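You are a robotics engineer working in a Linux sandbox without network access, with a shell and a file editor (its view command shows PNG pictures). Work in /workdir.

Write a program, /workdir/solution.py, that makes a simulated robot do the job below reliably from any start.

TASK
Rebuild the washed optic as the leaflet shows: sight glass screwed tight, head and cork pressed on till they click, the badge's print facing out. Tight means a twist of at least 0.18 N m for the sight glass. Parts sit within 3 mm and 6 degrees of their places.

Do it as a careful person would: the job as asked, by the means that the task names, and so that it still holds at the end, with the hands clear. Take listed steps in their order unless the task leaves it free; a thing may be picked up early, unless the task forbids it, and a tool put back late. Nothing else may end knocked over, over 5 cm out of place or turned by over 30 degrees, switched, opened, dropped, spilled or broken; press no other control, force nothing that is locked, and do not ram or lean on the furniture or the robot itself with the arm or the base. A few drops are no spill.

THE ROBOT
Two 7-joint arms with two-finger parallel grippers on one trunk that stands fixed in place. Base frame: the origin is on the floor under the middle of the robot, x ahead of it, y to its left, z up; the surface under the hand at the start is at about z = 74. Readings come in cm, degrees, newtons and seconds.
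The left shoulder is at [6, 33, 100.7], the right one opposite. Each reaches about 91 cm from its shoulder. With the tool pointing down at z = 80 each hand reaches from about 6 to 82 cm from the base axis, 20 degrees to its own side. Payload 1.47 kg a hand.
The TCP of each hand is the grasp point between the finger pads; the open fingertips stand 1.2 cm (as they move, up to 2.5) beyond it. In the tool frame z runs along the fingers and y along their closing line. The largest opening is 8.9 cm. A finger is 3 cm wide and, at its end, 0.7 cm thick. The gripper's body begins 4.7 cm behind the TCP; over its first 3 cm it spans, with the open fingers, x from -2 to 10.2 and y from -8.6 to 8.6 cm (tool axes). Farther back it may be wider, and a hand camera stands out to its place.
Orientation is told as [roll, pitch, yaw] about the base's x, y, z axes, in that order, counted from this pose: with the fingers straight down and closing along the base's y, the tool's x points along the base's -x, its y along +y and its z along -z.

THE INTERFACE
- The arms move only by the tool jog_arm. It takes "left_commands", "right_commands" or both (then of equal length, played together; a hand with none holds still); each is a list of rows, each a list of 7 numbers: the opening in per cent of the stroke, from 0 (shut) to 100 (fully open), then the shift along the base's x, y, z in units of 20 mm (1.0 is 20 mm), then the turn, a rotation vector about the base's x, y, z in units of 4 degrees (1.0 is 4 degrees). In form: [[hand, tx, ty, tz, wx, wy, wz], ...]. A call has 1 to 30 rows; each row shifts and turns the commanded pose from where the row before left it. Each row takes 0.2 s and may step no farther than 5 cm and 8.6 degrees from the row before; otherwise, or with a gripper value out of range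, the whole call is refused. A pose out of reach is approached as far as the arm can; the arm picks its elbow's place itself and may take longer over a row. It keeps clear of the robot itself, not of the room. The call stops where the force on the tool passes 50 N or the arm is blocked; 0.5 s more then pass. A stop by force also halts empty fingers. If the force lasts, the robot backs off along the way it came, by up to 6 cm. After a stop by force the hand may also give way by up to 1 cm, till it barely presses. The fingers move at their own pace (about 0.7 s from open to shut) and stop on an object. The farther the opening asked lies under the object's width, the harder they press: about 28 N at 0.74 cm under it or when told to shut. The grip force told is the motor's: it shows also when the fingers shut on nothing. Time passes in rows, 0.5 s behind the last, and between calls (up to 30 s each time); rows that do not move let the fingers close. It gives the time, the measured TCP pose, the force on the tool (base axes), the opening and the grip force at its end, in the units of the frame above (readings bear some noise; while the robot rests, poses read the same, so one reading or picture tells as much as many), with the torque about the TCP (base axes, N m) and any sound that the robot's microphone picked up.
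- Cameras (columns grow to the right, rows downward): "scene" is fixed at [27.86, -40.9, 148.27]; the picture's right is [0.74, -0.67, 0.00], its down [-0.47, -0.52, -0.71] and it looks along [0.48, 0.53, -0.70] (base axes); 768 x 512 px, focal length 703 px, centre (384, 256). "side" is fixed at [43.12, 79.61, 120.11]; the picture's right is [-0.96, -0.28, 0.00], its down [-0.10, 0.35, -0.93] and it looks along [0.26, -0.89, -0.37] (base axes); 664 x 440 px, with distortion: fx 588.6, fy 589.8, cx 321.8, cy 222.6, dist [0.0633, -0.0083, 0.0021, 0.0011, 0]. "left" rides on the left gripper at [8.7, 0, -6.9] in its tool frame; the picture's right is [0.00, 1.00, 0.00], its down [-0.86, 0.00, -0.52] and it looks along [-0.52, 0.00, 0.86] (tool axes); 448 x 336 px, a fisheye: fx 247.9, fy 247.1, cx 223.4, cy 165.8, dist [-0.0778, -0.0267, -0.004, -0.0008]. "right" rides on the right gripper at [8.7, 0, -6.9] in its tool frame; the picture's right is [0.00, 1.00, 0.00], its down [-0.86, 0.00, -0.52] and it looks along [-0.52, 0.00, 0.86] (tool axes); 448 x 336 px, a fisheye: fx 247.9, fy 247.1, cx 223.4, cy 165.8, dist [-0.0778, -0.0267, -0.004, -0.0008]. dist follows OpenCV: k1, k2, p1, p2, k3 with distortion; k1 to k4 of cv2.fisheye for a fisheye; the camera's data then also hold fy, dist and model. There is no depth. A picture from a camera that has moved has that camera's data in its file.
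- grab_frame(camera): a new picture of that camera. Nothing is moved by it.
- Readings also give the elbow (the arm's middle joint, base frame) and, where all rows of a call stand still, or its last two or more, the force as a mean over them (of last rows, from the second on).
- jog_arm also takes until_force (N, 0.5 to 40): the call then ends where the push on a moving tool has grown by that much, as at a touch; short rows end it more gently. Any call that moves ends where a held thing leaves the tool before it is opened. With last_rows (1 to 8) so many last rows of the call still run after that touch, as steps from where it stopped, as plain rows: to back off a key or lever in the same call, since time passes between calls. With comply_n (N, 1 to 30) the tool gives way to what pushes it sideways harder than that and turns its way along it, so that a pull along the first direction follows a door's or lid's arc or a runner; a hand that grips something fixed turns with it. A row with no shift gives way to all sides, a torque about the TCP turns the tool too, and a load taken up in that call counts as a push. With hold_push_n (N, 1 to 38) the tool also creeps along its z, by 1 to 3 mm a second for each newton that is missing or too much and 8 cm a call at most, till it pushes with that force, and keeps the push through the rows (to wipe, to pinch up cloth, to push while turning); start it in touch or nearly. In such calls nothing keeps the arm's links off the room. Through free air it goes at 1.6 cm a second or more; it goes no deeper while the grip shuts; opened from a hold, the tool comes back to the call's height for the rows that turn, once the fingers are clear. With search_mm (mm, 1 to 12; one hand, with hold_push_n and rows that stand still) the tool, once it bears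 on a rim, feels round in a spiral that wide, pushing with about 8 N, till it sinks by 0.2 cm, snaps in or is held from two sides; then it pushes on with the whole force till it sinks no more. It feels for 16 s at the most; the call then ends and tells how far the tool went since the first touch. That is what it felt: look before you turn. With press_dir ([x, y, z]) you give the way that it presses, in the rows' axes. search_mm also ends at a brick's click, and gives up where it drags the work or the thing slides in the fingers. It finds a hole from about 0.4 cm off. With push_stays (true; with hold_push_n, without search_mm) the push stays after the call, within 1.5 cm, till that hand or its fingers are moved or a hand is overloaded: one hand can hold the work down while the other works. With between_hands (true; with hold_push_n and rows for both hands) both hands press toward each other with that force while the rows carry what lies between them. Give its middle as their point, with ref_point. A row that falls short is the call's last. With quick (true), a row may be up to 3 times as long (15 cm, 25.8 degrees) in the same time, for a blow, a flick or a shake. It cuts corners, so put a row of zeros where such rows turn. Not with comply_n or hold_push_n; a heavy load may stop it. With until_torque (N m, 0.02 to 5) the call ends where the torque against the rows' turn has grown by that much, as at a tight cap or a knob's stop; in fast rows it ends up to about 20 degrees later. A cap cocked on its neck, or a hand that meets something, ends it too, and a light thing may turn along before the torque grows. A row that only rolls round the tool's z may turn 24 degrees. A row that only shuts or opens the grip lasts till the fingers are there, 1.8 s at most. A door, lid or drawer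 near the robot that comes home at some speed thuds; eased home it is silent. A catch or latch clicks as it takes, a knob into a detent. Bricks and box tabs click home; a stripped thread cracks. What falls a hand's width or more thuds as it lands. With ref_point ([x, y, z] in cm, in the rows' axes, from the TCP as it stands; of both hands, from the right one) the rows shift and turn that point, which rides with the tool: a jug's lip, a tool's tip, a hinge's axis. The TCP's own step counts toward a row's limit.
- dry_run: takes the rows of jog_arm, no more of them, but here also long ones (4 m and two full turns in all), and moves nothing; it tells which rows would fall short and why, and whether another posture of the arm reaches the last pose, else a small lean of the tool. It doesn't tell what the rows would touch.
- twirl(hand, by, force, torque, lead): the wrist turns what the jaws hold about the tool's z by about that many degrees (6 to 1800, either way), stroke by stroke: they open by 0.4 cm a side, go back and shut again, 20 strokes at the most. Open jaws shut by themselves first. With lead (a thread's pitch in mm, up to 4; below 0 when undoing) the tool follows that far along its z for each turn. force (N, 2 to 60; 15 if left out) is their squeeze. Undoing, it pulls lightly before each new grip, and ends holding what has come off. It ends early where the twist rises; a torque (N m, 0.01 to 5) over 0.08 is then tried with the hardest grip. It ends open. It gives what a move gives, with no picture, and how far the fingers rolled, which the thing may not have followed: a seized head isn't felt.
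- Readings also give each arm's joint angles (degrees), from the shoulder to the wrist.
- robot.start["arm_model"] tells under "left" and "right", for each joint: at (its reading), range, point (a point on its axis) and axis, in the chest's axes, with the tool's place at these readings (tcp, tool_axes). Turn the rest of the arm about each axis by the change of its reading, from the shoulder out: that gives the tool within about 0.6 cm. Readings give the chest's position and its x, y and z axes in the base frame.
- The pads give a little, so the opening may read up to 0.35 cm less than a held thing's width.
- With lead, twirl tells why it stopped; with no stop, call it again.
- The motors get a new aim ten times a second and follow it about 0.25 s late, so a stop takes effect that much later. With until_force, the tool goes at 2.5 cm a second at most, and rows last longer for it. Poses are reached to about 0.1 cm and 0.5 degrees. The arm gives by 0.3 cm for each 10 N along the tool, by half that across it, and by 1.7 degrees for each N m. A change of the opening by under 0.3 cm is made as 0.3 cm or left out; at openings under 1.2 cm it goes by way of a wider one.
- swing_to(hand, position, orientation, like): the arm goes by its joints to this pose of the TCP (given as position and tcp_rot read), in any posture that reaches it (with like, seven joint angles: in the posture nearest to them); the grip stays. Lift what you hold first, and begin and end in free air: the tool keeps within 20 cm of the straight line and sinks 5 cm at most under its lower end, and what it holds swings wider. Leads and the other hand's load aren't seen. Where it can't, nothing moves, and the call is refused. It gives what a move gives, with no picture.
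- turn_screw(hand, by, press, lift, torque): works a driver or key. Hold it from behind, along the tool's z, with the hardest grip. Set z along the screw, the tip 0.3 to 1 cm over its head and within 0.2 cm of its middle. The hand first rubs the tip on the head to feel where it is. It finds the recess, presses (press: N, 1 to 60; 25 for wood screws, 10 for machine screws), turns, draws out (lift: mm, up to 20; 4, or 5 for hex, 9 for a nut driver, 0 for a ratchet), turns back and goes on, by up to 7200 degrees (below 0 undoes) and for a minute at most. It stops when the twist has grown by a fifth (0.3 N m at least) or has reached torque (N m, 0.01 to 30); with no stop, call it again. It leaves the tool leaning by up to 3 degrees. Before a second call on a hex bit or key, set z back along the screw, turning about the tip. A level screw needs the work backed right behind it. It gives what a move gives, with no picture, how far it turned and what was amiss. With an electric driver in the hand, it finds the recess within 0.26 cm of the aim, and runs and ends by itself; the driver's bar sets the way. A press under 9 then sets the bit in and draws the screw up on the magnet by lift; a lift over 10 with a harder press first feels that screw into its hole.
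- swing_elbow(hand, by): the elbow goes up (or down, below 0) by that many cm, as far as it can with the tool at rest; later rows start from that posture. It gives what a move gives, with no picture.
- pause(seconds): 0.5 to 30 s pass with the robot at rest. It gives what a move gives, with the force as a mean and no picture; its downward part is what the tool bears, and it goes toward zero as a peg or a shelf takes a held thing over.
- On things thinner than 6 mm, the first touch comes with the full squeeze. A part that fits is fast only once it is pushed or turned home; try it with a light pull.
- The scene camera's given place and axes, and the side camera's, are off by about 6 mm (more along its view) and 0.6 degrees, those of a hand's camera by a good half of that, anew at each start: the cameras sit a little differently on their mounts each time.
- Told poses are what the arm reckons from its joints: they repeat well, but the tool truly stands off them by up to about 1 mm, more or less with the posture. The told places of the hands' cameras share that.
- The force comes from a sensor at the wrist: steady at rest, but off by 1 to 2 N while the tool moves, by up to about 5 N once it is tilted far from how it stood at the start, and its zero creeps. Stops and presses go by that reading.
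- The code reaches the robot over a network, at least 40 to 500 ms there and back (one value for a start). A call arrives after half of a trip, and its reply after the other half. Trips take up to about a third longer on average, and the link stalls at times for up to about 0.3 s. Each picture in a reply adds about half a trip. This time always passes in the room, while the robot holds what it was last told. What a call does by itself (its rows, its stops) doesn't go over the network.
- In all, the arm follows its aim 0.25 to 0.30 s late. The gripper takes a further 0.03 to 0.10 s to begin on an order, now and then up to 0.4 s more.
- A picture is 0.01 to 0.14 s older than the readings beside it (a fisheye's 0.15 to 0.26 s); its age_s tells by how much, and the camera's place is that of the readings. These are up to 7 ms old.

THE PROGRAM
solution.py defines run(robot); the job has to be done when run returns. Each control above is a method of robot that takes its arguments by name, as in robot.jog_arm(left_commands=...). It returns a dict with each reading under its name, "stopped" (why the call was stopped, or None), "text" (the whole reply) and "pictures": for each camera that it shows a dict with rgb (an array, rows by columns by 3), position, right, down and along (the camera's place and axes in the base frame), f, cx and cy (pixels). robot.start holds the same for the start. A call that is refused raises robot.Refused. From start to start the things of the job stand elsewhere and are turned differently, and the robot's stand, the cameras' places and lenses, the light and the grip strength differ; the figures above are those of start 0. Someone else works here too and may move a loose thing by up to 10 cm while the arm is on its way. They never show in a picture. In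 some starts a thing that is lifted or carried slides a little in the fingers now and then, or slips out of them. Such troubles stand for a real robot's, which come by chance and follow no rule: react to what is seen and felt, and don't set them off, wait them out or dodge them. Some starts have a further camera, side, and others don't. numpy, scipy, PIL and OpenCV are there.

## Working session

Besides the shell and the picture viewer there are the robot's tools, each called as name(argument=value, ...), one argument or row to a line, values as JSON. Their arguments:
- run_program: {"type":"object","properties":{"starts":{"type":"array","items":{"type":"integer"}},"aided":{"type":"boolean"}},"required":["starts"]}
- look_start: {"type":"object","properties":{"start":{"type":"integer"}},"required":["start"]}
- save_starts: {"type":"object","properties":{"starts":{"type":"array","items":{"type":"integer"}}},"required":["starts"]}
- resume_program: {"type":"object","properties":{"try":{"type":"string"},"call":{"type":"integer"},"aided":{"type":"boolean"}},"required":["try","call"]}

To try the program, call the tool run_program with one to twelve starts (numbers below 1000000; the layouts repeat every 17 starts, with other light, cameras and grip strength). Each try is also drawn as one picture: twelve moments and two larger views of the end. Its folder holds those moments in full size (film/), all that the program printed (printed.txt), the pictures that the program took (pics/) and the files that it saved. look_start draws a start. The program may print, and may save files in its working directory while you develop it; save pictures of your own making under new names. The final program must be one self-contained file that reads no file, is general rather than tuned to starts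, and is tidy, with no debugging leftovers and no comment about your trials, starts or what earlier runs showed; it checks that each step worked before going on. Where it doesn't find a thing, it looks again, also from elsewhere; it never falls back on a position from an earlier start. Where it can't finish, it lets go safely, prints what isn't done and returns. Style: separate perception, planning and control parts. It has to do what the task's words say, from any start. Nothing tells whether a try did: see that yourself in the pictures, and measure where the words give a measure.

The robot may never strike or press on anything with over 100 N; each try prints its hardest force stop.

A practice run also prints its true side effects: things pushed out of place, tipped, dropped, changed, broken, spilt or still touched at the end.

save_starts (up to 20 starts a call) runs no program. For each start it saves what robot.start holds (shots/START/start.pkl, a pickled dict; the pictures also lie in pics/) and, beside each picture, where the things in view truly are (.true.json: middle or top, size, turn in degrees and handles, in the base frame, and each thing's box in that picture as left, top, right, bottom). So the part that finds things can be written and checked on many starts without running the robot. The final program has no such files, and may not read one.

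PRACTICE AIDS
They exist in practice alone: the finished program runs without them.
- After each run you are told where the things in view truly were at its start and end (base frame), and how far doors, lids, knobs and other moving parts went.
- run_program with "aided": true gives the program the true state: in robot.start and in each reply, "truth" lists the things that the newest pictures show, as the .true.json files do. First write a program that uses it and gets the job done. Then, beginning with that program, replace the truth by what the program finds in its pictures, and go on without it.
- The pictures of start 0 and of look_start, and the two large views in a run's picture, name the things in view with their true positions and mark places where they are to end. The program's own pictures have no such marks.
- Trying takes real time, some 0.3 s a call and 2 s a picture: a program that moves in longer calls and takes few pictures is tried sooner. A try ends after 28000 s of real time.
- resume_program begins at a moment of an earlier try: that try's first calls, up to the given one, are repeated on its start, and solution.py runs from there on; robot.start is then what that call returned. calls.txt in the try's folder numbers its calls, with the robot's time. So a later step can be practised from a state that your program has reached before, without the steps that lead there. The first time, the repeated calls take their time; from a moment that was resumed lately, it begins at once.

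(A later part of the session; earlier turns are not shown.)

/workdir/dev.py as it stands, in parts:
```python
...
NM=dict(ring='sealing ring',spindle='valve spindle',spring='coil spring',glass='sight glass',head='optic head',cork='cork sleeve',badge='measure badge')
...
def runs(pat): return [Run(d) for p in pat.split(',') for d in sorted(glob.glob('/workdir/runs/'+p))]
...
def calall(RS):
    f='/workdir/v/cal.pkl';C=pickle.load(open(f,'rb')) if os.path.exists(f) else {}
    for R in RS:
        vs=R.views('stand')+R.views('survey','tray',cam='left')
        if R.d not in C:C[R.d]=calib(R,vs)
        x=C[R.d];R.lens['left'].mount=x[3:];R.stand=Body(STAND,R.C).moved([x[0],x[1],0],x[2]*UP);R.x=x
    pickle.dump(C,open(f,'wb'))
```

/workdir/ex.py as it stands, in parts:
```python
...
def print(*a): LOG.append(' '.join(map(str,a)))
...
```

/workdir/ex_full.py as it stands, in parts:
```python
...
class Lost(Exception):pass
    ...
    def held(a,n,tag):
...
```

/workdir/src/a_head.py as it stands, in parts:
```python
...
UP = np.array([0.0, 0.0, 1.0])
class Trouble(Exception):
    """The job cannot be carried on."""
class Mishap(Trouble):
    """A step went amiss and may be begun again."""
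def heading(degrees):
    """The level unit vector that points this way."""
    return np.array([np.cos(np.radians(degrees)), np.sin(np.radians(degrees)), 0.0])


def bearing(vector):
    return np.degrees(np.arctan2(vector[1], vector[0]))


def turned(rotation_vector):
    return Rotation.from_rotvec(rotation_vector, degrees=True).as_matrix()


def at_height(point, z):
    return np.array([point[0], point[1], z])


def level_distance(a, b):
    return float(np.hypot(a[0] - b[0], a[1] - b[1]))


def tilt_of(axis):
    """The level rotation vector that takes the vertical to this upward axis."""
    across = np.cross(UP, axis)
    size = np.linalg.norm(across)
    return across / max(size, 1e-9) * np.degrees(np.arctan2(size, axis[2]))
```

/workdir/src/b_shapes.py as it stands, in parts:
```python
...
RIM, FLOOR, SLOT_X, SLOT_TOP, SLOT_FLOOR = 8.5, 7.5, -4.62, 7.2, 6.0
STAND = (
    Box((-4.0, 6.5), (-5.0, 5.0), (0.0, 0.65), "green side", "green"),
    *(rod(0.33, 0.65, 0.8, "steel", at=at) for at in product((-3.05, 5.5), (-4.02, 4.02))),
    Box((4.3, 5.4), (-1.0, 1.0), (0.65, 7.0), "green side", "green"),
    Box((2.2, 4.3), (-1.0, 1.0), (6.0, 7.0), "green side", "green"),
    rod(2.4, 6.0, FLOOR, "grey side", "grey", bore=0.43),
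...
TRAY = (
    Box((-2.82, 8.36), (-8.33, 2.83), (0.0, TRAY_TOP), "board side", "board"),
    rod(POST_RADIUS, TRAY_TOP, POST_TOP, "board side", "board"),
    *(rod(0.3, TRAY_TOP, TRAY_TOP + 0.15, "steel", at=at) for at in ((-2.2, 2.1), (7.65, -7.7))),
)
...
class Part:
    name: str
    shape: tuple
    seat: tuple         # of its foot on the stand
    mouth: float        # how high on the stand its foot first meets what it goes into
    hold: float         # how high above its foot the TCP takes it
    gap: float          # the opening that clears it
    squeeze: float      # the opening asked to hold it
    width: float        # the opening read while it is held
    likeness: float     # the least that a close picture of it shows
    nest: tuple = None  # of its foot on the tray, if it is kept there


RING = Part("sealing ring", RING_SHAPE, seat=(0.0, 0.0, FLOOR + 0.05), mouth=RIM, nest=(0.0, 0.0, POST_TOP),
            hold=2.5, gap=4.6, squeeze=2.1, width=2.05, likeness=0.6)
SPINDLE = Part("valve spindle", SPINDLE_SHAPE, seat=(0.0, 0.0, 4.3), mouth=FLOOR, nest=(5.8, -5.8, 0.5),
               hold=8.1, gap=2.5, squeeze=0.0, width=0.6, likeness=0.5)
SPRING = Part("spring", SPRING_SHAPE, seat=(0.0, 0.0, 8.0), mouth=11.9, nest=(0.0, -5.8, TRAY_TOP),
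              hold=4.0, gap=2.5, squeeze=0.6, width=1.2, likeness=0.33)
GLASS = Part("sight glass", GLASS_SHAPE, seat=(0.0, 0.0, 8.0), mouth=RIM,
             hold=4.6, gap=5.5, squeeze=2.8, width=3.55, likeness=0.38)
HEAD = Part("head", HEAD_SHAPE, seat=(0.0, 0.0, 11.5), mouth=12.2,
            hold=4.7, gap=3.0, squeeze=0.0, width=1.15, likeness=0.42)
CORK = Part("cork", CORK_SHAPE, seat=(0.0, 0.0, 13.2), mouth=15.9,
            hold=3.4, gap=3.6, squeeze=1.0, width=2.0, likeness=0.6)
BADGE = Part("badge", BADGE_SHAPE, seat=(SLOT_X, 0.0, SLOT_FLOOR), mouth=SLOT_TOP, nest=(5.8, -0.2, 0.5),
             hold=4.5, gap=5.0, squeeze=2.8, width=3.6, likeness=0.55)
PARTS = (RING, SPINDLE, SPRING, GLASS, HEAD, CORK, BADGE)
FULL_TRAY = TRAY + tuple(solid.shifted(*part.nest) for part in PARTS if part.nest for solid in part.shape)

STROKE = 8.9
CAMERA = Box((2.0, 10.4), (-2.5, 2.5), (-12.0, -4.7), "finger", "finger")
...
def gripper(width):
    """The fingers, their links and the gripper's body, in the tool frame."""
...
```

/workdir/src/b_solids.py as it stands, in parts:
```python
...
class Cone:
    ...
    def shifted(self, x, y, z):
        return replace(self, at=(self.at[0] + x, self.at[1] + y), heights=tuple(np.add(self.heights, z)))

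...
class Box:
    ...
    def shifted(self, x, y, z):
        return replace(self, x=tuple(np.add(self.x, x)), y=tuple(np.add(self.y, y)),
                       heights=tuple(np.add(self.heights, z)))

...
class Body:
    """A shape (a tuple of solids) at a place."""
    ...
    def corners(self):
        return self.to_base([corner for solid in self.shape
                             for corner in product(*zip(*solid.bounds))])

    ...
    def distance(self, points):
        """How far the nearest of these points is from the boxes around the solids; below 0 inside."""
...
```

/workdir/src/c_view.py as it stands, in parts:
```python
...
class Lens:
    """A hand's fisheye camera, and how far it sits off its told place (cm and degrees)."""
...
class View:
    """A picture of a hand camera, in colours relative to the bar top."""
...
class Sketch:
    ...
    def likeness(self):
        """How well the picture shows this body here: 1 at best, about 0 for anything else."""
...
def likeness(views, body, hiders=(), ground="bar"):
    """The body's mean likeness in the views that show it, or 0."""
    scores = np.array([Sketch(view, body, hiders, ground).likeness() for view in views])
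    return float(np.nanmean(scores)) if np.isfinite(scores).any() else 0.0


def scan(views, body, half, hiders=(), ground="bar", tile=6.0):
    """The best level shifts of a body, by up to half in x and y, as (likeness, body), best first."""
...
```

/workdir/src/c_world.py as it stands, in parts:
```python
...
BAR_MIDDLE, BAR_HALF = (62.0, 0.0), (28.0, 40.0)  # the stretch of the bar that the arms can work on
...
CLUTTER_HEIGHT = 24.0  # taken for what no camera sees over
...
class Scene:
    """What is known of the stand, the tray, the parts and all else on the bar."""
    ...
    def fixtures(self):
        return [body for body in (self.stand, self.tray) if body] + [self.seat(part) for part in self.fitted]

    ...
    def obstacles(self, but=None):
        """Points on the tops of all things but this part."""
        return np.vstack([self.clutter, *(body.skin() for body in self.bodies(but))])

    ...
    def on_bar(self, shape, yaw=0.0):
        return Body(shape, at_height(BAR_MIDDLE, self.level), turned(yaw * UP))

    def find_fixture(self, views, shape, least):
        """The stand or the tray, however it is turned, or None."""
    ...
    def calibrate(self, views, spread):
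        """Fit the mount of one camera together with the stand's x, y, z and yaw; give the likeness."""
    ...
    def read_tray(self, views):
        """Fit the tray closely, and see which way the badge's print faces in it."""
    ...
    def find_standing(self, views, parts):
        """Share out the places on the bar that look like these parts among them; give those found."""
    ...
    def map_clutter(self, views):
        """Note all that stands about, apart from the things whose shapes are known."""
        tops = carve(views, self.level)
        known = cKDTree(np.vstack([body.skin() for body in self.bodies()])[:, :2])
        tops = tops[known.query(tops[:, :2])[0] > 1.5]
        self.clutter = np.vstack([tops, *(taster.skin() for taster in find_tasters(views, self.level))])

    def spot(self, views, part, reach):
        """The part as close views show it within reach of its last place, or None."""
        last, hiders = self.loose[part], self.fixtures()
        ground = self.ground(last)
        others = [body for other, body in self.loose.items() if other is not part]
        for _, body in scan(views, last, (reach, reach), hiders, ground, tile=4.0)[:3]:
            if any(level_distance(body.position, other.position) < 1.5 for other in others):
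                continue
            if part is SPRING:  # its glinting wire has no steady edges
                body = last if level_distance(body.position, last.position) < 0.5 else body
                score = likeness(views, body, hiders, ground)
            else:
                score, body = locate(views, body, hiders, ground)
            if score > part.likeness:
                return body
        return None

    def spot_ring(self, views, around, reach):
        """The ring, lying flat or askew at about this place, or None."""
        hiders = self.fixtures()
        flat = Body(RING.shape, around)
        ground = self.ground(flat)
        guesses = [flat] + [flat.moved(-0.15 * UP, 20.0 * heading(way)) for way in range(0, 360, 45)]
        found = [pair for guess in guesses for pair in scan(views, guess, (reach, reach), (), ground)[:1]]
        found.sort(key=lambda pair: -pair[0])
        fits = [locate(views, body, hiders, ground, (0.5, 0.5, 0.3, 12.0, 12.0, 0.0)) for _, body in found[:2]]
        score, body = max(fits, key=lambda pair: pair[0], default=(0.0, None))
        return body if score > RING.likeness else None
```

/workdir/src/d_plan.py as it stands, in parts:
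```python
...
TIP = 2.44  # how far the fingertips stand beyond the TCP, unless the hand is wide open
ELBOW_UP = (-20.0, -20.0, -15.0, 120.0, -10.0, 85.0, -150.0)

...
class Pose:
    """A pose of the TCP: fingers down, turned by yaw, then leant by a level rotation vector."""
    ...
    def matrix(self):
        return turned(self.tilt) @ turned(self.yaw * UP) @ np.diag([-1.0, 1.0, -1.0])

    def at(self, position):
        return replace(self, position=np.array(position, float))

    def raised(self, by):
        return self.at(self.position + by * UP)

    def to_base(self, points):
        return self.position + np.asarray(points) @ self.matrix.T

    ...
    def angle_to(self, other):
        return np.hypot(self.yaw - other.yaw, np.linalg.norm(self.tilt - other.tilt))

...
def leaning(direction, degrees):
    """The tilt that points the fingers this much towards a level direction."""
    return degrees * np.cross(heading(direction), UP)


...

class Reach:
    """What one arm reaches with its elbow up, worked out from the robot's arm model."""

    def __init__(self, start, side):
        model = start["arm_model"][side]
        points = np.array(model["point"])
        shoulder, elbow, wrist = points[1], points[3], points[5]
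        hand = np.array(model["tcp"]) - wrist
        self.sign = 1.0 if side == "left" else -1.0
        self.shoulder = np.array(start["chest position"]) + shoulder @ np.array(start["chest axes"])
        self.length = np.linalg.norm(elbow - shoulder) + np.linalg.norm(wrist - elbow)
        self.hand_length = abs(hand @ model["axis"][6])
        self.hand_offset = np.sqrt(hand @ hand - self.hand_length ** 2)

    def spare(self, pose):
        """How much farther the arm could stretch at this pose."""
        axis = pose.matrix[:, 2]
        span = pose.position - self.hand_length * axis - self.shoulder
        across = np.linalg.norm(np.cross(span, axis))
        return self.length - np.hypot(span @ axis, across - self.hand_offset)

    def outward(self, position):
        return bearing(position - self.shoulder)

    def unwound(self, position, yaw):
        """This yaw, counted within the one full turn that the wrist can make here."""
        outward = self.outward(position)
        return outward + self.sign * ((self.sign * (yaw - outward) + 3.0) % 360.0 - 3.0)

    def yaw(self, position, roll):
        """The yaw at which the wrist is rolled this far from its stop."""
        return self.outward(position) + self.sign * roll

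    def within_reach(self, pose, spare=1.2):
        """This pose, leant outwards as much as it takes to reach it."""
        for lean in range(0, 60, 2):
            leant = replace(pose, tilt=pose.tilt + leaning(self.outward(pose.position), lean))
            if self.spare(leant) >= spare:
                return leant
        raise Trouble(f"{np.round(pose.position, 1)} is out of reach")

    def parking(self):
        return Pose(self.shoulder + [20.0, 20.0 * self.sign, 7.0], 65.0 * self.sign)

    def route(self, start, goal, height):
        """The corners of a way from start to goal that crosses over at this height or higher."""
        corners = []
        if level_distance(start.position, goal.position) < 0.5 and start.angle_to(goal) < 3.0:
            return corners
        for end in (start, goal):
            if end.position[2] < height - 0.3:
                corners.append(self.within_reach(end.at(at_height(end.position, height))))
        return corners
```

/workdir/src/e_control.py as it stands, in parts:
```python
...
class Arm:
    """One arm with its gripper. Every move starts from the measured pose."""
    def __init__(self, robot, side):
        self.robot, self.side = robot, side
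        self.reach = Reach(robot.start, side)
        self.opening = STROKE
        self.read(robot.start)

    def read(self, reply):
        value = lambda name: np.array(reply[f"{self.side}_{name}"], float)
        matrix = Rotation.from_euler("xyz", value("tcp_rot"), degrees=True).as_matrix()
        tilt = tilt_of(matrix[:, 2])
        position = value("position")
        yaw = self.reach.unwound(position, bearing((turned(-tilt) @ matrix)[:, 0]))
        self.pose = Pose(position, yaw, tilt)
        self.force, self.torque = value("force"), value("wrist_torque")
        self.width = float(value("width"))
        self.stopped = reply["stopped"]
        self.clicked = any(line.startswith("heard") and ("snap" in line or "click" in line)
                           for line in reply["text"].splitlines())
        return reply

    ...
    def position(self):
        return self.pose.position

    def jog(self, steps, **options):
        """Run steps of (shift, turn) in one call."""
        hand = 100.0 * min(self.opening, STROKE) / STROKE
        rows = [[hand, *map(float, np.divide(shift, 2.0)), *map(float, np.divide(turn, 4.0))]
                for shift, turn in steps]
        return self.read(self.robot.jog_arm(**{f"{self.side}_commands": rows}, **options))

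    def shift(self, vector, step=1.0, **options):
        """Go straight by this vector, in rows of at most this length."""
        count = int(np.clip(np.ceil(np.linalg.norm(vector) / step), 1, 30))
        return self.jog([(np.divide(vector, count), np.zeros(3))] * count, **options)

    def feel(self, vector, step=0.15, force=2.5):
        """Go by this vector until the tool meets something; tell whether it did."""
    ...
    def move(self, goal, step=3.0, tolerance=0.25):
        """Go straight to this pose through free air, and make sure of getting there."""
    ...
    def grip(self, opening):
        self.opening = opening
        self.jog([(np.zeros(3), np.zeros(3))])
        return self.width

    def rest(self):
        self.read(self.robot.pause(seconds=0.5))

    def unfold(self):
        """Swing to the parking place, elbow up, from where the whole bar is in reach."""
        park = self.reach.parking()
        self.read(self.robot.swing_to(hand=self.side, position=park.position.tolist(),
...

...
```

```bash
cd /workdir; for d in runs/016_start*; do grep -h -A0 -E "g2\.10" $d/calls.log | sed -E 's/.*(w[0-9.]+ g[-0-9.]+)/\1/' | cut -c1-60| tr '\n' ' '; echo; done; grep -h twir runs/016_start2/calls.log | cut -c1-700; grep -h -B3 -A12 "head touch" runs/016_start2/calls.log | grep -v '^#' | cut -c1-230;  grep -h -B3 "spring touch" runs/016_start[23]/calls.log | cut -c1-230; grep -h "left the tool" runs/01[46]*/calls.log | cut -c1-330
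```

```text
w2.2 g2.6  -- w2.2 g3.1  -- w2.2 g2.9  w2.2 g3.1  w2.2 g3.0  -- w2.2 g3.2  w2.2 g2.9 ['stopped in row 15 (lef'] 
w2.2 g2.6  -- w2.2 g2.5  -- w2.2 g2.9  w2.2 g2.4  w2.2 g2.1  -- w2.2 g2.8  w2.2 g2.3 ['stopped in row 14 (lef'] 
w2.05 g6.0  -- w2.05 g6.0  -- w2.05 g5.5  w2.05 g6.2  w2.05 g5.9  -- w2.05 g6.0  w2.05 g5.5 ['stopped in row 14 (lef'] 
w2.2 g3.6  -- w2.2 g3.6  -- w2.2 g3.9  w2.2 g3.9  w2.2 g3.7  -- w2.2 g3.3  w2.2 g3.3 ['stopped in row 14 (lef'] 
w2.16 g1.9  -- w2.12 g3.2  -- w2.12 g3.1  w2.12 g2.9  w2.12 g3.4  -- w2.12 g2.8  w2.12 g2.9 ['stopped in row 14 (lef'] 
w1.88 g0.1 ['stopped in row 1 (left hand): the held thing le -- w2.2 g0.0  -- w2.2 g0.0  w2.2 g0.1  w2.2 g0.1  -- w1.92 g7.4  -- w1.92 g7.6  -- w1.96 g7.1  w1.96 g7.2  w1.96 g7.3  -- w1.96 g7.3  w1.96 g7.8 ['stopped in row 14 (lef'] 
126 220s l twir {'hand': 'left','by': 1400,'force': 20,'torque': 0.28,'lead': 1.5} -> [56.47,3.06,86.78] [0.2,0.7,-40.4] F[-0.4,0.0,-0.4] w5.36 g0.1 ['fingers rolled: 940.0','strokes: 6']
# twirl 940.0 None 86.78
127 245s l twir {'hand': 'left','by': 1400,'force': 20,'torque': 0.28,'lead': 1.5} -> [56.56,3.19,86.72] [0.2,-0.2,49.9] F[-0.4,0.0,-0.4] w5.4 g0.0 ['fingers rolled: 132.0','strokes: 3','stopped: the twist at the wrist rose to the torque asked for']
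# twirl 132.0 the twist at the wrist rose to the torque asked for 86.72
146 264s l jog_ 1r g0.00 d[0.0,0.0,-0.2] t[0.0,0.0,0.0]  -> [56.5,3.07,92.45] [-0.2,0.3,0.2] F[-0.5,0.1,-0.6] w1.16 g28.1 
147 267s l jog_ 20r g0.00 d[0.0,0.0,-3.0] t[0.0,0.0,0.0] {'until_force': 2.5} -> [56.53,3.05,90.85] [-0.2,0.2,0.2] F[-0.4,0.0,-0.6] w1.16 g27.7 ['stopped in row 13 (lef']
148 268s l jog_ 4r g0.00 d[0.0,0.0,-0.4] t[0.0,0.0,0.0]  -> [56.54,3.04,90.82] [-0.1,0.2,0.2] F[-2.1,1.3,4.2] w1.16 g27.9 
149 270s l jog_ 5r g0.00 d[-0.03,0.03,-0.4] t[0.0,0.0,0.0]  -> [56.53,3.04,90.75] [-0.1,0.0,0.2] F[-2.3,1.8,8.1] w1.16 g27.7 
150 271s l jog_ 5r g0.00 d[-0.04,0.04,-0.4] t[0.0,0.0,0.0]  -> [56.53,3.07,90.68] [-0.2,0.0,0.2] F[-4.2,2.6,14.0] w1.16 g27.8 
151 273s l jog_ 5r g0.00 d[-0.08,0.05,-0.4] t[0.0,0.0,0.0]  -> [56.52,3.06,90.55] [-0.2,-0.2,0.2] F[-4.4,3.0,18.3] w1.16 g27.7 
152 274s l jog_ 5r g0.00 d[-0.08,0.06,-0.4] t[0.0,0.0,0.0]  -> [56.49,3.07,90.5] [-0.3,-0.5,0.2] F[-4.1,3.3,22.2] w1.16 g27.8 
153 276s l jog_ 5r g0.00 d[-0.07,0.07,-0.4] t[0.0,0.0,0.0]  -> [56.5,3.09,90.14] [-0.4,-0.8,0.1] F[-3.8,2.1,22.4] w1.16 g27.9 ['heard: snap']
100 126s l jog_ 1r g0.60 d[0.0,0.0,-0.2] t[0.0,0.0,0.0]  -> [56.53,2.97,90.9] [0.2,0.1,-0.1] F[-0.6,0.2,-0.2] w1.2 g23.5 
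101 130s l jog_ 17r g0.60 d[0.0,0.0,-2.45] t[0.0,0.0,0.0] {'until_force': 2.5} -> [56.56,3.01,88.52] [0.2,0.1,-0.1] F[-0.8,0.1,0.0] w1.2 g23.6 
102 134s l jog_ 17r g0.60 d[0.0,0.0,-2.45] t[0.0,0.0,0.0] {'until_force': 2.5} -> [56.58,3.03,86.13] [0.2,0.1,-0.1] F[-0.6,0.1,-0.1] w1.2 g23.6 
# spring touch 86.13 None
--
98 159s l jog_ 1r g0.60 d[0.1,0.0,-0.2] t[0.0,0.0,0.0]  -> [66.57,3.02,90.97] [0.0,-0.4,0.1] F[-0.3,-0.1,-0.5] w1.21 g18.4 
99 163s l jog_ 17r g0.60 d[0.0,0.0,-2.45] t[0.0,0.0,0.0] {'until_force': 2.5} -> [66.57,2.99,88.65] [0.0,-0.4,0.1] F[-0.1,0.1,-0.4] w1.21 g18.2 
100 167s l jog_ 17r g0.60 d[0.0,0.0,-2.45] t[0.0,0.0,0.0] {'until_force': 2.5} -> [66.61,3.05,86.27] [0.0,-0.4,0.1] F[-0.4,-0.1,-0.5] w1.21 g18.4 
# spring touch 86.27 None
48 83s l jog_ 1r g2.10 d[0.09,0.01,0.23] t[0.0,0.0,0.0]  -> [65.91,15.98,79.68] [0.3,22.3,5.0] F[0.3,0.4,-0.4] w1.88 g0.1 ['stopped in row 1 (left hand): the held thing left the tool; the commanded pose is now the measured one']
```

```bash
cd /workdir; python - <<'E'
s=open('src/b_shapes.py').read()
s=s.replace('''FULL_TRAY = TRAY + tuple(solid.shifted(*part.nest) for part in PARTS if part.nest for solid in part.shape)''','''FULL_TRAY = TRAY + tuple(solid.shifted(*part.nest) for part in (SPINDLE, SPRING, BADGE) for solid in part.shape)''')
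s=s.replace('''    likeness: float     # the least that a close picture of it shows
''','''    loose_like: float   # the least likeness in a close picture where it is loose
    seated_like: float  # and where it is seated
''')
for a,b in (('likeness=0.6)\nSPINDLE','loose_like=0.62, seated_like=0.6)\nSPINDLE'),('likeness=0.5)','loose_like=0.5, seated_like=0.45)'),('likeness=0.33)','loose_like=0.3, seated_like=0.23)'),('likeness=0.38)','loose_like=0.38, seated_like=0.15)'),('likeness=0.42)','loose_like=0.42, seated_like=0.33)'),('likeness=0.6)','loose_like=0.6, seated_like=0.2)'),('likeness=0.55)','loose_like=0.55, seated_like=0.4)')):
    assert a in s,a; s=s.replace(a,b)
open('src/b_shapes.py','w').write(s)
s=open('src/c_world.py').read()
s=s.replace('part.likeness','part.loose_like').replace('RING.likeness','RING.loose_like')
open('src/c_world.py','w').write(s)
s=open('src/d_plan.py').read()
i=s.index('class Reach:')
s=s[:i]+'''class Reach:
    """What one arm reaches with its elbow up, worked out from the robot's arm model."""

    def __init__(self, start, side):
        model = start["arm_model"][side]
        points = np.array(model["point"])
        shoulder, elbow, wrist = points[1], points[3], points[5]
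        hand = np.array(model["tcp"]) - wrist
        self.sign = 1.0 if side == "left" else -1.0
        self.shoulder = np.array(start["chest position"]) + shoulder @ np.array(start["chest axes"])
        self.length = np.linalg.norm(elbow - shoulder) + np.linalg.norm(wrist - elbow)
        self.hand_length = abs(hand @ model["axis"][6])
        self.hand_offset = np.sqrt(hand @ hand - self.hand_length ** 2)
        self.lamps_from, self.under_lamps = np.inf, np.inf

    def mind_lamps(self, stand):
        """Lamps hang low behind the stand: there the TCP stays down, or the wrist leans back."""
        self.lamps_from, self.under_lamps = stand.position[0] + 3.0, stand.position[2] + 15.0

    def spare(self, pose):
        """How much farther the arm could stretch at this pose."""
        axis = pose.matrix[:, 2]
        span = pose.position - self.hand_length * axis - self.shoulder
        across = np.linalg.norm(np.cross(span, axis))
        return self.length - np.hypot(span @ axis, across - self.hand_offset)

    def allows(self, pose, spare=1.2):
        wrist = pose.to_base([0.0, 0.0, -self.hand_length])
        return self.spare(pose) >= spare and (pose.position[2] <= self.under_lamps or wrist[0] < self.lamps_from)

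    def outward(self, position):
        return bearing(position - self.shoulder)

    def roll(self, position, yaw):
        """How far the wrist is rolled from its stop at this yaw."""
        return (self.sign * (yaw - self.outward(position)) + 3.0) % 360.0 - 3.0

    def yaw(self, position, roll):
        return self.outward(position) + self.sign * roll

    def unwound(self, position, yaw):
        """This yaw, counted within the one full turn that the wrist can make here."""
        return self.yaw(position, self.roll(position, yaw))

    def upright(self, position):
        """The pose with the fingers down and as little yaw as the wrist allows."""
        return Pose(np.array(position, float), self.sign * max(0.0, self.sign * self.yaw(position, ROLLS[0])))

    def within_reach(self, pose, direction=None, spare=1.2):
        """This pose, leant outwards (or in this direction) as much as it takes to get there."""
        direction = self.outward(pose.position) if direction is None else direction
        for lean in range(0, 60, 2):
            leant = replace(pose, tilt=pose.tilt + leaning(direction, lean))
            if self.allows(leant, spare):
                return leant
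        raise Trouble(f"{np.round(pose.position, 1)} is out of reach")

    def parking(self):
        return Pose(self.shoulder + [20.0, 20.0 * self.sign, 7.0], 65.0 * self.sign)

    def ready(self):
        return Pose(self.shoulder + [32.0, -13.0 * self.sign, 2.0])

    def lookouts(self):
        """Poses from which the hand's camera takes in this side of the bar."""
        return [self.upright(self.shoulder + [ahead, self.sign * across, 0.0])
                for ahead, across in ((39.0, -8.0), (42.0, -25.0), (42.0, -43.0))]

    def round_about(self, point, turns):
        """Poses with the TCP at this point and the camera on different sides of it."""
        first = self.upright(point)
        return [self.within_reach(replace(first, yaw=first.yaw + self.sign * turn)) for turn in turns]

    def climb(self, pose, height):
        """The corners of the way straight up (or down) from a pose to this height."""
        if abs(height - pose.position[2]) < 0.3:
            return []
        end = self.within_reach(pose.at(at_height(pose.position, height)))
        if pose.position[2] + 1.0 < self.under_lamps < height and end.angle_to(pose) > 0:
            return [end.at(at_height(end.position, self.under_lamps)), end]
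        return [end]

    def route(self, start, goal, height):
        """The corners of a way from start to goal that crosses over at this height."""
        if level_distance(start.position, goal.position) < 0.5 and start.angle_to(goal) < 3.0:
            return []
        return self.climb(start, height) + self.climb(goal, height)[::-1]


def columns(tops, near, floor):
    """Points up the things whose tops these are, within a hand's size of a place."""
    tops = tops[np.linalg.norm(tops[:, :2] - near[:2], axis=1) < 20.0]
    points = np.vstack([tops - drop * UP for drop in np.arange(0.0, CLUTTER_HEIGHT, 1.5)])
    return points[points[:, 2] > floor]


def clearest(poses, opening, tops):
    """Of these poses, listed by preference, the one that leaves the hand most room."""
    if not poses:
        raise Trouble("a part is out of reach")
    points = columns(tops, poses[0].position, poses[0].position[2] - 5.0)

    def merit(rank):
        pose = poses[rank]
        room = Body((*gripper(opening), CAMERA), pose.position, pose.matrix).distance(points)
        return min(room, 3.0) - 0.03 * rank - 0.06 * np.linalg.norm(pose.tilt)

    return poses[max(range(len(poses)), key=merit)]


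def grasps(reach, part, body):
    """The poses in which the fingers can take an upright part. They lean only about their closing line."""
    place = body.position + part.hold * UP
    yaws = [reach.upright(place).yaw] + [reach.yaw(place, roll) for roll in ROLLS]
    if part is BADGE:
        yaws = [reach.unwound(place, body.yaw)]
    poses = []
    for yaw in yaws:
        way = yaw if heading(yaw) @ heading(reach.outward(place)) > 0 else yaw + 180.0
        leant = (Pose(place - 2.0 * np.sin(np.radians(lean)) * heading(way), yaw, leaning(way, lean))
                 for lean in range(0, 42, 2))
        poses += [pose for pose in leant if reach.allows(pose.raised(3.0), spare=1.0)][:1]
    return poses


def ring_grasps(reach, ring):
    """The poses that take the ring across its outside, square to its plane and with the pads level."""
    middle = ring.to_base([0.0, 0.0, 0.25])
    if ring.lean < 5.0:
        poses = [reach.upright(middle)] + [Pose(middle, reach.yaw(middle, roll)) for roll in ROLLS]
    else:
        rolls = sorted(reach.roll(middle, bearing(ring.axis) + turn) for turn in (0.0, 180.0))
        poses = [Pose(middle, reach.yaw(middle, np.clip(roll, ROLLS[0], ROLLS[-1])), tilt_of(ring.axis))
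                 for roll in rolls if ROLLS[0] - 8.0 < roll < ROLLS[-1] + 8.0]
    poses = [reach.within_reach(pose.raised(RING.hold), spare=0.7) for pose in poses]
    return [pose.at(middle - (RING.hold - 0.25) * pose.matrix[:, 2]) for pose in poses]


def free_place(reaches, tops, level):
    """The place on the bar with most room around it that these arms reach with the fingers down."""
    places = [np.array([x, y, level]) for x in (42.0, 45.0, 48.0) for y in np.arange(-16.0, 17.0, 4.0)]
    places = [place for place in places if all(reach.allows(Pose(place + 12.0 * UP)) for reach in reaches)]
    room = cKDTree(tops[:, :2]).query(np.array(places)[:, :2])[0]
    return places[int(np.argmax(np.minimum(room, 12.0) + 0.02 * np.array(places)[:, 0]))]


class Aim:
    """Where about its expected place an opening lies, learnt from the places where a part was blocked."""

    def __init__(self, spread, play):
        cell, self.play = play / 2.0, play
        span = np.arange(-5.0 * spread, 5.0 * spread + cell / 2, cell)
        self.offsets = np.stack(np.meshgrid(span, span, [0.0]), axis=-1)[:, :, 0]
        self.odds = (1.0 + np.sum(self.offsets ** 2, axis=-1) / (4.0 * spread ** 2)) ** -3

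    def best(self):
        return self.offsets.reshape(-1, 3)[np.argmax(ndimage.gaussian_filter(self.odds, 1.3, mode="constant"))]

    def blocked(self, offset):
        self.odds[np.abs(self.offsets - offset)[..., :2].max(axis=-1) < self.play] *= 0.1
'''
s=s.replace('''ELBOW_UP =''','''ROLLS = range(15, 331, 15)  # of the wrist, from its stop
ELBOW_UP =''')
open('src/d_plan.py','w').write(s)

s=open('src/e_control.py').read()
s=s.replace('''        self.opening = STROKE
''','''        self.lens = Lens(robot.start["pictures"][side])
        self.opening = STROKE
''')
s=s.replace('''        self.width = float(value("width"))
''','''        self.width, self.grip_force = float(value("width")), float(value("grasp_force"))
''').replace('''self.force, self.torque = value("force"), value("wrist_torque")''','''self.force = value("force")''')
s=s.replace('''    def jog(self''','''    def holds(self, part):
        return abs(self.width - part.width) < 0.35 and self.grip_force > 1.0

    def look(self):
        picture = self.robot.grab_frame(camera=self.side)["pictures"][self.side]
        return View(picture, self.lens, self.pose, self.width)

    def jog(self''')
s=s.replace('''    def rest(self):
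        self.read(self.robot.pause(seconds=0.5))

''','''    def twirl(self, degrees, torque, lead):
        """Screw in what is between the jaws; tell whether it came up to the torque."""
        self.read(self.robot.twirl(hand=self.side, by=degrees, force=20.0, torque=torque, lead=lead))
        self.opening = self.width
        return "torque asked for" in (self.stopped or "")

''')
open('src/e_control.py','w').write(s)
E
cat > src/f_job.py <<'E'


# --------------------------------------------------------------------------
# The job
# --------------------------------------------------------------------------

ATTEMPTS = 8
HOVER = 7.0           # above a grasp, where the part is measured
TIGHT = 0.28          # N m: above the 0.18 asked for
THREAD_PITCH = 1.5    # mm
HARDEST_PUSH = 38.0


class Job:
    """The builder arm fits every part; the other arm helps to look and to bring what is out of its reach."""

    def __init__(self, robot):
        self.arms = [Arm(robot, side) for side in ("left", "right")]
        self.builder = self.arms[0]
        self.at_work = None
        self.scene = Scene()
        self.last_views = []

    # Getting about

    def call(self, arm):
        """Bring this arm to the bar, after parking the other."""
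        if arm is not self.at_work:
            self.park()
            arm.move(arm.reach.ready())
            self.at_work = arm
        return arm

    def park(self):
        if self.at_work:
            self.leave_bar()
            self.at_work.move(self.at_work.reach.parking())
            self.at_work = None

    def leave_bar(self):
        arm = self.at_work
        if self.scene.stand and arm.position[2] < arm.reach.ready().position[2] - 3.0:
            self.travel(arm.reach.ready())
        arm.move(arm.reach.ready())

    def travel(self, goal, held=None):
        """Take the hand at work over all things to the goal, and make sure that its load is still there."""
        arm = self.at_work
        arm.travel(goal, self.scene.top(but=held) + (held.hold if held else TIP) + 2.0)
        if held:
            self.check_hold(held)

    def check_hold(self, part):
        if not self.at_work.holds(part):
            raise Mishap(f"the {part.name} is not in the fingers")

    def look_about(self, point, turns):
        views = []
        for pose in self.at_work.reach.round_about(point, turns):
            self.travel(pose)
            views.append(self.at_work.look())
        return views

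    def survey(self):
        """Pictures of the whole bar from both hands, the builder's last."""
        views = []
        for arm in sorted(self.arms, key=lambda arm: arm is self.builder):
            self.call(arm)
            self.leave_bar()
            arm.opening = STROKE
            for pose in arm.reach.lookouts():
                arm.move(pose)
                views.append(arm.look())
        return views

    # Learning the scene

    def prepare(self):
        scene = self.scene
        for arm in reversed(self.arms):
            arm.unfold()
        views = self.survey()
        scene.stand = scene.find_fixture(views, STAND, 0.55)
        if scene.stand is None:
            views += self.survey_askew()
            scene.stand = scene.find_fixture(views, STAND, 0.45)
        if scene.stand is None:
            raise Trouble("the stand is not to be seen")
        for arm in self.arms:
            arm.reach.mind_lamps(scene.stand)
        scene.tray = scene.find_fixture(views, FULL_TRAY, 0.4)
        if scene.tray is None:
            raise Trouble("the tray is not to be seen")
        self.builder = max(self.arms, key=lambda arm: min(
            arm.reach.spare(Pose(body.position + 12.0 * UP)) for body in (scene.stand, scene.tray)))
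        self.call(self.builder)
        views += self.measure_stand(views)
        close = self.look_about(scene.tray.to_base([2.5, -2.5, 14.0]), (0.0, 90.0, 180.0))
        scene.read_tray(close)
        scene.find_standing(views[:6], (GLASS, HEAD, CORK))
        scene.map_clutter(views + close)

    def measure_stand(self, far):
        """Measure the stand and the cameras' mounts by pictures from all round and a touch on its rim."""
        scene, arm = self.scene, self.builder
        close = self.look_about(scene.stand.position + 15.0 * UP, (0.0, 90.0, 180.0, 270.0))
        views = close + [view for view in far if view.lens is arm.lens]
        if scene.calibrate(views, (2.0, 2.0, 1.0, 5.0)) < 0.5:
            raise Trouble("the stand does not look as it should")
        arm.opening = 3.6
        self.travel(arm.reach.upright(scene.stand.position + (RIM + TIP + 1.0) * UP))
        if not arm.feel(-2.0 * UP):
            raise Trouble("the stand's rim is not felt")
        scene.stand = replace(scene.stand, position=at_height(scene.stand.position, arm.position[2] - TIP - RIM))
        arm.shift(3.0 * UP)
        arm.opening = STROKE
        scene.calibrate(views, (2.0, 2.0, 0.0, 5.0))
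        scene.calibrate([view for view in far if view.lens is not arm.lens], (0.0, 0.0, 0.0, 0.0))
        return close

    def seek(self, part):
        """Look all over the bar for a part whose place is not known."""
        scene = self.scene
        wanted = [other for other in (GLASS, HEAD, CORK) if other not in scene.fitted and other is not part]
        views = self.survey() + self.last_views
        if part not in scene.find_standing(views, wanted + [part]):
            raise Trouble(f"the {part.name} is not to be seen")

    # Taking and putting down

    def fetch(self, part):
        """End with the part upright in the builder's hand, its fingers straight down."""
        if part not in self.scene.loose:
            self.seek(part)
        if part is RING:
            return self.take_ring()
        above = Pose(self.scene.loose[part].position + (part.hold + 5.0) * UP)
        if not self.builder.reach.allows(above, spare=1.0):
            grasp = self.take(max(self.arms, key=lambda arm: arm.reach.spare(above)), part)
            self.put_down(part, grasp)
        grasp = self.take(self.builder, part)
        if np.any(grasp.tilt):
            self.put_down(part, grasp)
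            self.take(self.builder, part)

    def take(self, arm, part):
        """Measure an upright part from close by, grip it and lift it; give the pose of the grasp."""
        scene = self.scene
        self.call(arm).opening = part.gap
        last = scene.loose[part]
        grasp = clearest(grasps(arm.reach, part, last), part.gap, scene.obstacles(but=part))
        hover = min(HOVER, arm.reach.under_lamps - grasp.position[2])
        self.travel(arm.reach.within_reach(grasp.raised(hover), spare=0.7))
        self.last_views = [arm.look()]
        body = scene.spot(self.last_views, part, 2.0) or scene.spot(self.last_views, part, 12.0)
        if body is None:
            del scene.loose[part]
            raise Mishap(f"the {part.name} is not where it was")
        scene.loose[part] = body
        if level_distance(body.position, last.position) > 1.0:
            raise Mishap(f"the {part.name} has been moved")
        grasp = grasp.at(grasp.position + body.position - last.position)
        arm.move(grasp.raised(hover - 2.0), tolerance=0.15)
        if arm.feel(grasp.position - arm.position, step=0.5, force=4.0):
            raise Mishap(f"something is in the way to the {part.name}")
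        if not part.nest and not scene.still_there(arm.look(), part):
            raise Mishap(f"the {part.name} has been moved")
        arm.grip(part.squeeze)
        self.check_hold(part)
        grasp = arm.pose if np.any(grasp.tilt) else replace(arm.pose, tilt=np.zeros(3))
        arm.shift(min(5.0, hover) * UP)
        self.check_hold(part)
        return grasp

    def take_ring(self):
        """Measure how the ring lies, and take it by its outside with the very ends of the fingers."""
        scene, arm = self.scene, self.call(self.builder)
        arm.opening = STROKE
        around = scene.loose[RING].position
        views = self.look_about(around + 11.0 * UP, (0.0, 90.0, 180.0))
        ring = scene.spot_ring(views, around, 3.0) or scene.spot_ring(views, around, 8.0)
        if ring is None:
            del scene.loose[RING]
            raise Mishap("the sealing ring is not where it was")
        scene.loose[RING] = ring
        grasp = clearest(ring_grasps(arm.reach, ring), RING.gap, scene.obstacles(but=RING))
        back = -grasp.matrix[:, 2]
        arm.opening = RING.gap
        self.travel(arm.reach.within_reach(grasp.at(grasp.position + 4.0 * back), spare=0.7))
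        arm.move(grasp.at(grasp.position + 1.0 * back), tolerance=0.12)
        if arm.feel(grasp.position - arm.position):
            arm.shift(0.12 * back)
        arm.grip(RING.squeeze + 0.6)
        arm.opening = RING.squeeze
        arm.shift(0.25 * back)
        arm.shift(4.0 * back)
        self.check_hold(RING)

    def put_down(self, part, grasp):
        """Stand a held part on a free place that the builder reaches, leant as it was in this grasp."""
        scene, arm = self.scene, self.at_work
        place = free_place((arm.reach, self.builder.reach), scene.obstacles(but=part), scene.level)
        turn = turned((arm.reach.upright(place).yaw - grasp.yaw) * UP)
        offset = turn @ (grasp.position - scene.loose[part].position)
        self.travel(Pose(place + offset + 1.5 * UP, arm.reach.upright(place).yaw, turn @ grasp.tilt), part)
        arm.feel(-2.5 * UP)
        scene.loose[part] = Body(part.shape, place)
        self.let_go(part)

    def let_go(self, part):
        self.at_work.grip(max(part.gap, self.at_work.opening))
        self.at_work.shift(4.0 * UP)

    # Fitting

    def over_seat(self, part, above):
        """Carry the part to where its foot is this far above the mouth of its seat; give that pose."""
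        reach, seat = self.builder.reach, self.scene.seat(part)
        pose = reach.upright(at_height(seat.position, self.scene.level + part.mouth + part.hold + above))
        if part is BADGE:
            pose = replace(pose, yaw=reach.unwound(seat.position, seat.yaw))
        self.travel(pose.raised(0.5), part)
        self.builder.shift(pose.position - self.builder.position)
        return pose

    def sunk(self, part):
        """How far the held part's foot is below the mouth of its seat."""
        return self.scene.level + part.mouth + part.hold - self.builder.position[2]

    def thread_in(self, part, play, depth, taps):
        """Lower the part by this depth into an opening with so much play; tap about until it goes in."""
        arm, aim = self.builder, Aim(spread=0.08, play=play)
        pose = self.over_seat(part, 0.8)
        for _ in range(taps):
            arm.shift(pose.position + aim.best() - 0.3 * UP - arm.position)
            arm.feel((self.sunk(part) - depth - 0.4) * UP, step=0.12, force=2.0)
            self.check_hold(part)
            if self.sunk(part) > 0.55 * depth:
                return
            aim.blocked(arm.pose.to_base([0.0, 0.0, part.hold]) - pose.position)
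            arm.shift((0.9 + self.sunk(part)) * UP)
        raise Trouble(f"the {part.name} does not go in")

    def press(self):
        """Push down until it clicks, giving way sideways so that nothing cocks; tell whether it did."""
        arm = self.builder
        free, given = arm.force, np.zeros(3)
        for _ in range(20):
            give = at_height(0.02 * (arm.force - free), 0.0)
            given += give
            arm.shift(give - 0.4 * UP, step=0.1)
            clicked = arm.clicked
            if clicked or arm.stopped or arm.force[2] - free[2] > HARDEST_PUSH:
                break
        back = -0.8 * given
        for _ in range(4):
            if arm.force[2] - free[2] > 2.0:
                arm.shift(back + 0.05 * (arm.force[2] - free[2]) * UP)
                back = at_height(0.02 * (arm.force - free), 0.0)
        return clicked

    def touch_top(self, opening):
        """Feel down onto the head's stem, or what is on it, with the fingers this far apart."""
        arm, top = self.builder, self.scene.seat(HEAD).corners()[:, 2].max()
        arm.move(arm.reach.upright(at_height(self.scene.stand.position, top + TIP + 1.6)))
        arm.grip(opening)
        arm.feel(-2.4 * UP)
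        return arm.position[2] - TIP - top

    def press_home(self, part, straddle):
        """Press a held part till it clicks; if it slides in the fingers, go on with their ends on its top."""
        clicked = self.press()
        self.let_go(part)
        for _ in range(3):
            if clicked and self.touch_top(0.0) < 0.25:
                self.builder.shift(2.0 * UP)
                return
            self.builder.shift(1.0 * UP)
            self.touch_top(straddle)
            self.press()
            clicked = True
        raise Trouble(f"the {part.name} does not click home")

    def fit_ring(self):
        """The fingers come to rest on the cup's rim; the ring springs round and drops into the recess."""
        self.over_seat(RING, 1.0)
        self.builder.feel(-2.0 * UP)
        self.builder.grip(RING.gap - 0.4)
        self.builder.shift(4.0 * UP)

    def fit_spindle(self):
        self.thread_in(SPINDLE, play=0.12, depth=3.2, taps=25)
        self.let_go(SPINDLE)

    def fit_spring(self):
        self.thread_in(SPRING, play=0.12, depth=3.9, taps=25)
        self.let_go(SPRING)

    def fit_glass(self):
        arm = self.builder
        self.over_seat(GLASS, 1.2)
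        arm.feel(-2.0 * UP)
        self.check_hold(GLASS)
        start = arm.position[2]
        tight = any(arm.twirl(1400.0, TIGHT, THREAD_PITCH) for _ in range(3))
        if not tight or start - arm.position[2] < 0.15:
            raise Trouble("the sight glass does not screw tight")
        self.let_go(GLASS)

    def fit_head(self):
        self.over_seat(HEAD, 1.2)
        self.builder.feel(-2.2 * UP)
        self.check_hold(HEAD)
        self.press_home(HEAD, straddle=0.0)

    def fit_cork(self):
        self.thread_in(CORK, play=0.1, depth=2.0, taps=25)
        self.press_home(CORK, straddle=1.3)

    def fit_badge(self):
        self.thread_in(BADGE, play=0.045, depth=1.2, taps=45)
        self.builder.shift(-0.4 * UP, step=0.1)
        self.builder.shift(0.3 * UP)
        self.let_go(BADGE)

    def seen_seated(self, part):
        """Look at the part's seat, from other sides too if need be."""
        scene, arm = self.scene, self.call(self.builder)
        seat = scene.seat(part)
        height = max(scene.top(), seat.corners()[:, 2].max()) + TIP + 2.0
        arm.opening = STROKE
        for turn in (0.0, 35.0, 70.0):
            views = self.look_about(at_height(scene.stand.position, height), (turn,))
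            if likeness(views, seat, scene.fixtures(), "grey") > part.seated_like:
                return True
        return False

    def fit(self, part, step):
        """One step of the leaflet, begun again if the part is moved or slips."""
        for _ in range(ATTEMPTS):
            try:
                self.fetch(part)
                step()
            except Mishap as mishap:
                print(f"Once more: {mishap}.")
                self.let_go(part)
                continue
            if self.seen_seated(part):
                del self.scene.loose[part]
                self.scene.fitted.append(part)
                return
            self.scene.loose[part] = self.scene.seat(part)
        raise Trouble(f"the {part.name} could not be fitted")

    def build(self):
        self.prepare()
        steps = (self.fit_ring, self.fit_spindle, self.fit_spring, self.fit_glass,
                 self.fit_head, self.fit_cork, self.fit_badge)
        for part, step in zip(PARTS, steps):
            self.fit(part, step)


def run(robot):
    job = Job(robot)
    try:
        job.build()
        print("The optic is rebuilt.")
    except (Trouble, robot.Refused) as trouble:
        missing = ", ".join(part.name for part in PARTS if part not in job.scene.fitted)
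        print(f"Stopped: {trouble}. Not fitted: {missing}.")
    job.park()
E
cat >> src/c_world.py <<'E'

    def still_there(self, view, part):
        """Whether a part that the fingers are around stands where it was measured."""
        last = self.loose[part]
        found = scan([view], last, (1.5, 1.5), self.fixtures())[:1]
        return any(score > 0.25 and level_distance(body.position, last.position) < 0.6 for score, body in found)
E
sed -i "s/\[a-e\]_/[a-f]_/" dev.py
cat > t5.py <<'E'
from dev import *
RS=runs('013_start0,014_start17,014_start1,014_start6,016_start*');calall(RS)
PN=dict(glass=(GLASS,2.1),head=(HEAD,2.2),cork=(CORK,1.2))
for R in RS:
    S=Scene();sv=R.views('survey');S.stand=R.stand;S.calibrate(R.views('survey',cam='right'),(0,0,0,0))
    c=scan(sv,S.on_bar(FULL_TRAY),BAR_HALF,S.fixtures(),tile=8);S.tray=c[0][1];e=(S.tray.position-R.post)[:2];S.read_tray(R.views('tray'))
    o=f'{R.start} tray {c[0][0]:.2f} {c[1][0]:.2f} {e} {(S.tray.position-R.post)[:2]} {S.tray.yaw:.2f} '
    for n,(p,h) in PN.items():
        for v in R.views(n+'_around'):
            b=Body(p.shape,at_height(v.truth[NM[n]]['centre'],74));f=scan([v],b,(1.5,1.5),S.fixtures())[:1];o+=f' {n} {f[0][0]:.2f}/{level_distance(f[0][1].position,b.position):.1f}' if f else ' none'
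    print(o)
E
python t5.py
```

```text
0 tray 0.65 0.40 [-0.12  0.15] [-0.03 -0.04] 0.20  glass 0.58/0.4 glass 0.48/0.1 head 0.41/0.1 head 0.40/0.1 cork 0.74/0.1 cork 0.68/0.2
17 tray 0.62 0.44 [-0.12 -0.15] [ 0.08 -0.11] 0.01  glass 0.58/0.1 glass 0.61/0.1 head 0.45/0.1 head 0.49/0.2 cork 0.66/0.1 cork 0.73/0.2
1 tray 0.58 0.39 [-0.43 -0.4 ] [ 0.02 -0.06] 0.09  glass 0.21/0.1 head 0.52/0.1 head 0.51/0.1 cork 0.59/0.1
6 tray 0.64 0.42 [-0.28  0.  ] [ 0.01 -0.04] 0.18  glass 0.54/0.1 head 0.48/0.1 cork 0.80/0.4 cork 0.69/0.2
2 tray 0.63 0.37 [-0.08 -0.1 ] [-0.03  0.04] 0.21  glass 0.17/0.2 head 0.33/0.1 cork 0.55/0.1
3 tray 0.53 0.37 [0.27 0.2 ] [-0.04  0.  ] 0.17  glass 0.36/0.1 head 0.42/0.2 head 0.47/0.1 cork 0.63/0.3 cork 0.64/0.2
4 tray 0.60 0.48 [-0.12 -0.  ] [0.02 0.1 ] 0.23  glass 0.35/0.1 head 0.44/0.1 cork 0.64/0.1 cork 0.74/0.1
7 tray 0.66 0.41 [-0.43 -0.4 ] [-0.02 -0.01] 0.20  glass 0.59/0.1 glass 0.58/0.1 head 0.59/0.1 head 0.48/0.1 cork 0.58/0.2 cork 0.70/0.2
8 tray 0.59 0.31 [-0.08 -0.25] [-0.03 -0.05] 0.31  glass 0.56/0.4 glass 0.51/0.1 head 0.53/0.3
9 tray 0.71 0.45 [-0.28 -0.2 ] [-0.04 -0.03] 0.46  glass 0.50/0.3 glass 0.53/0.1 head 0.52/0.1 head 0.55/0.1 cork 0.76/0.1
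```

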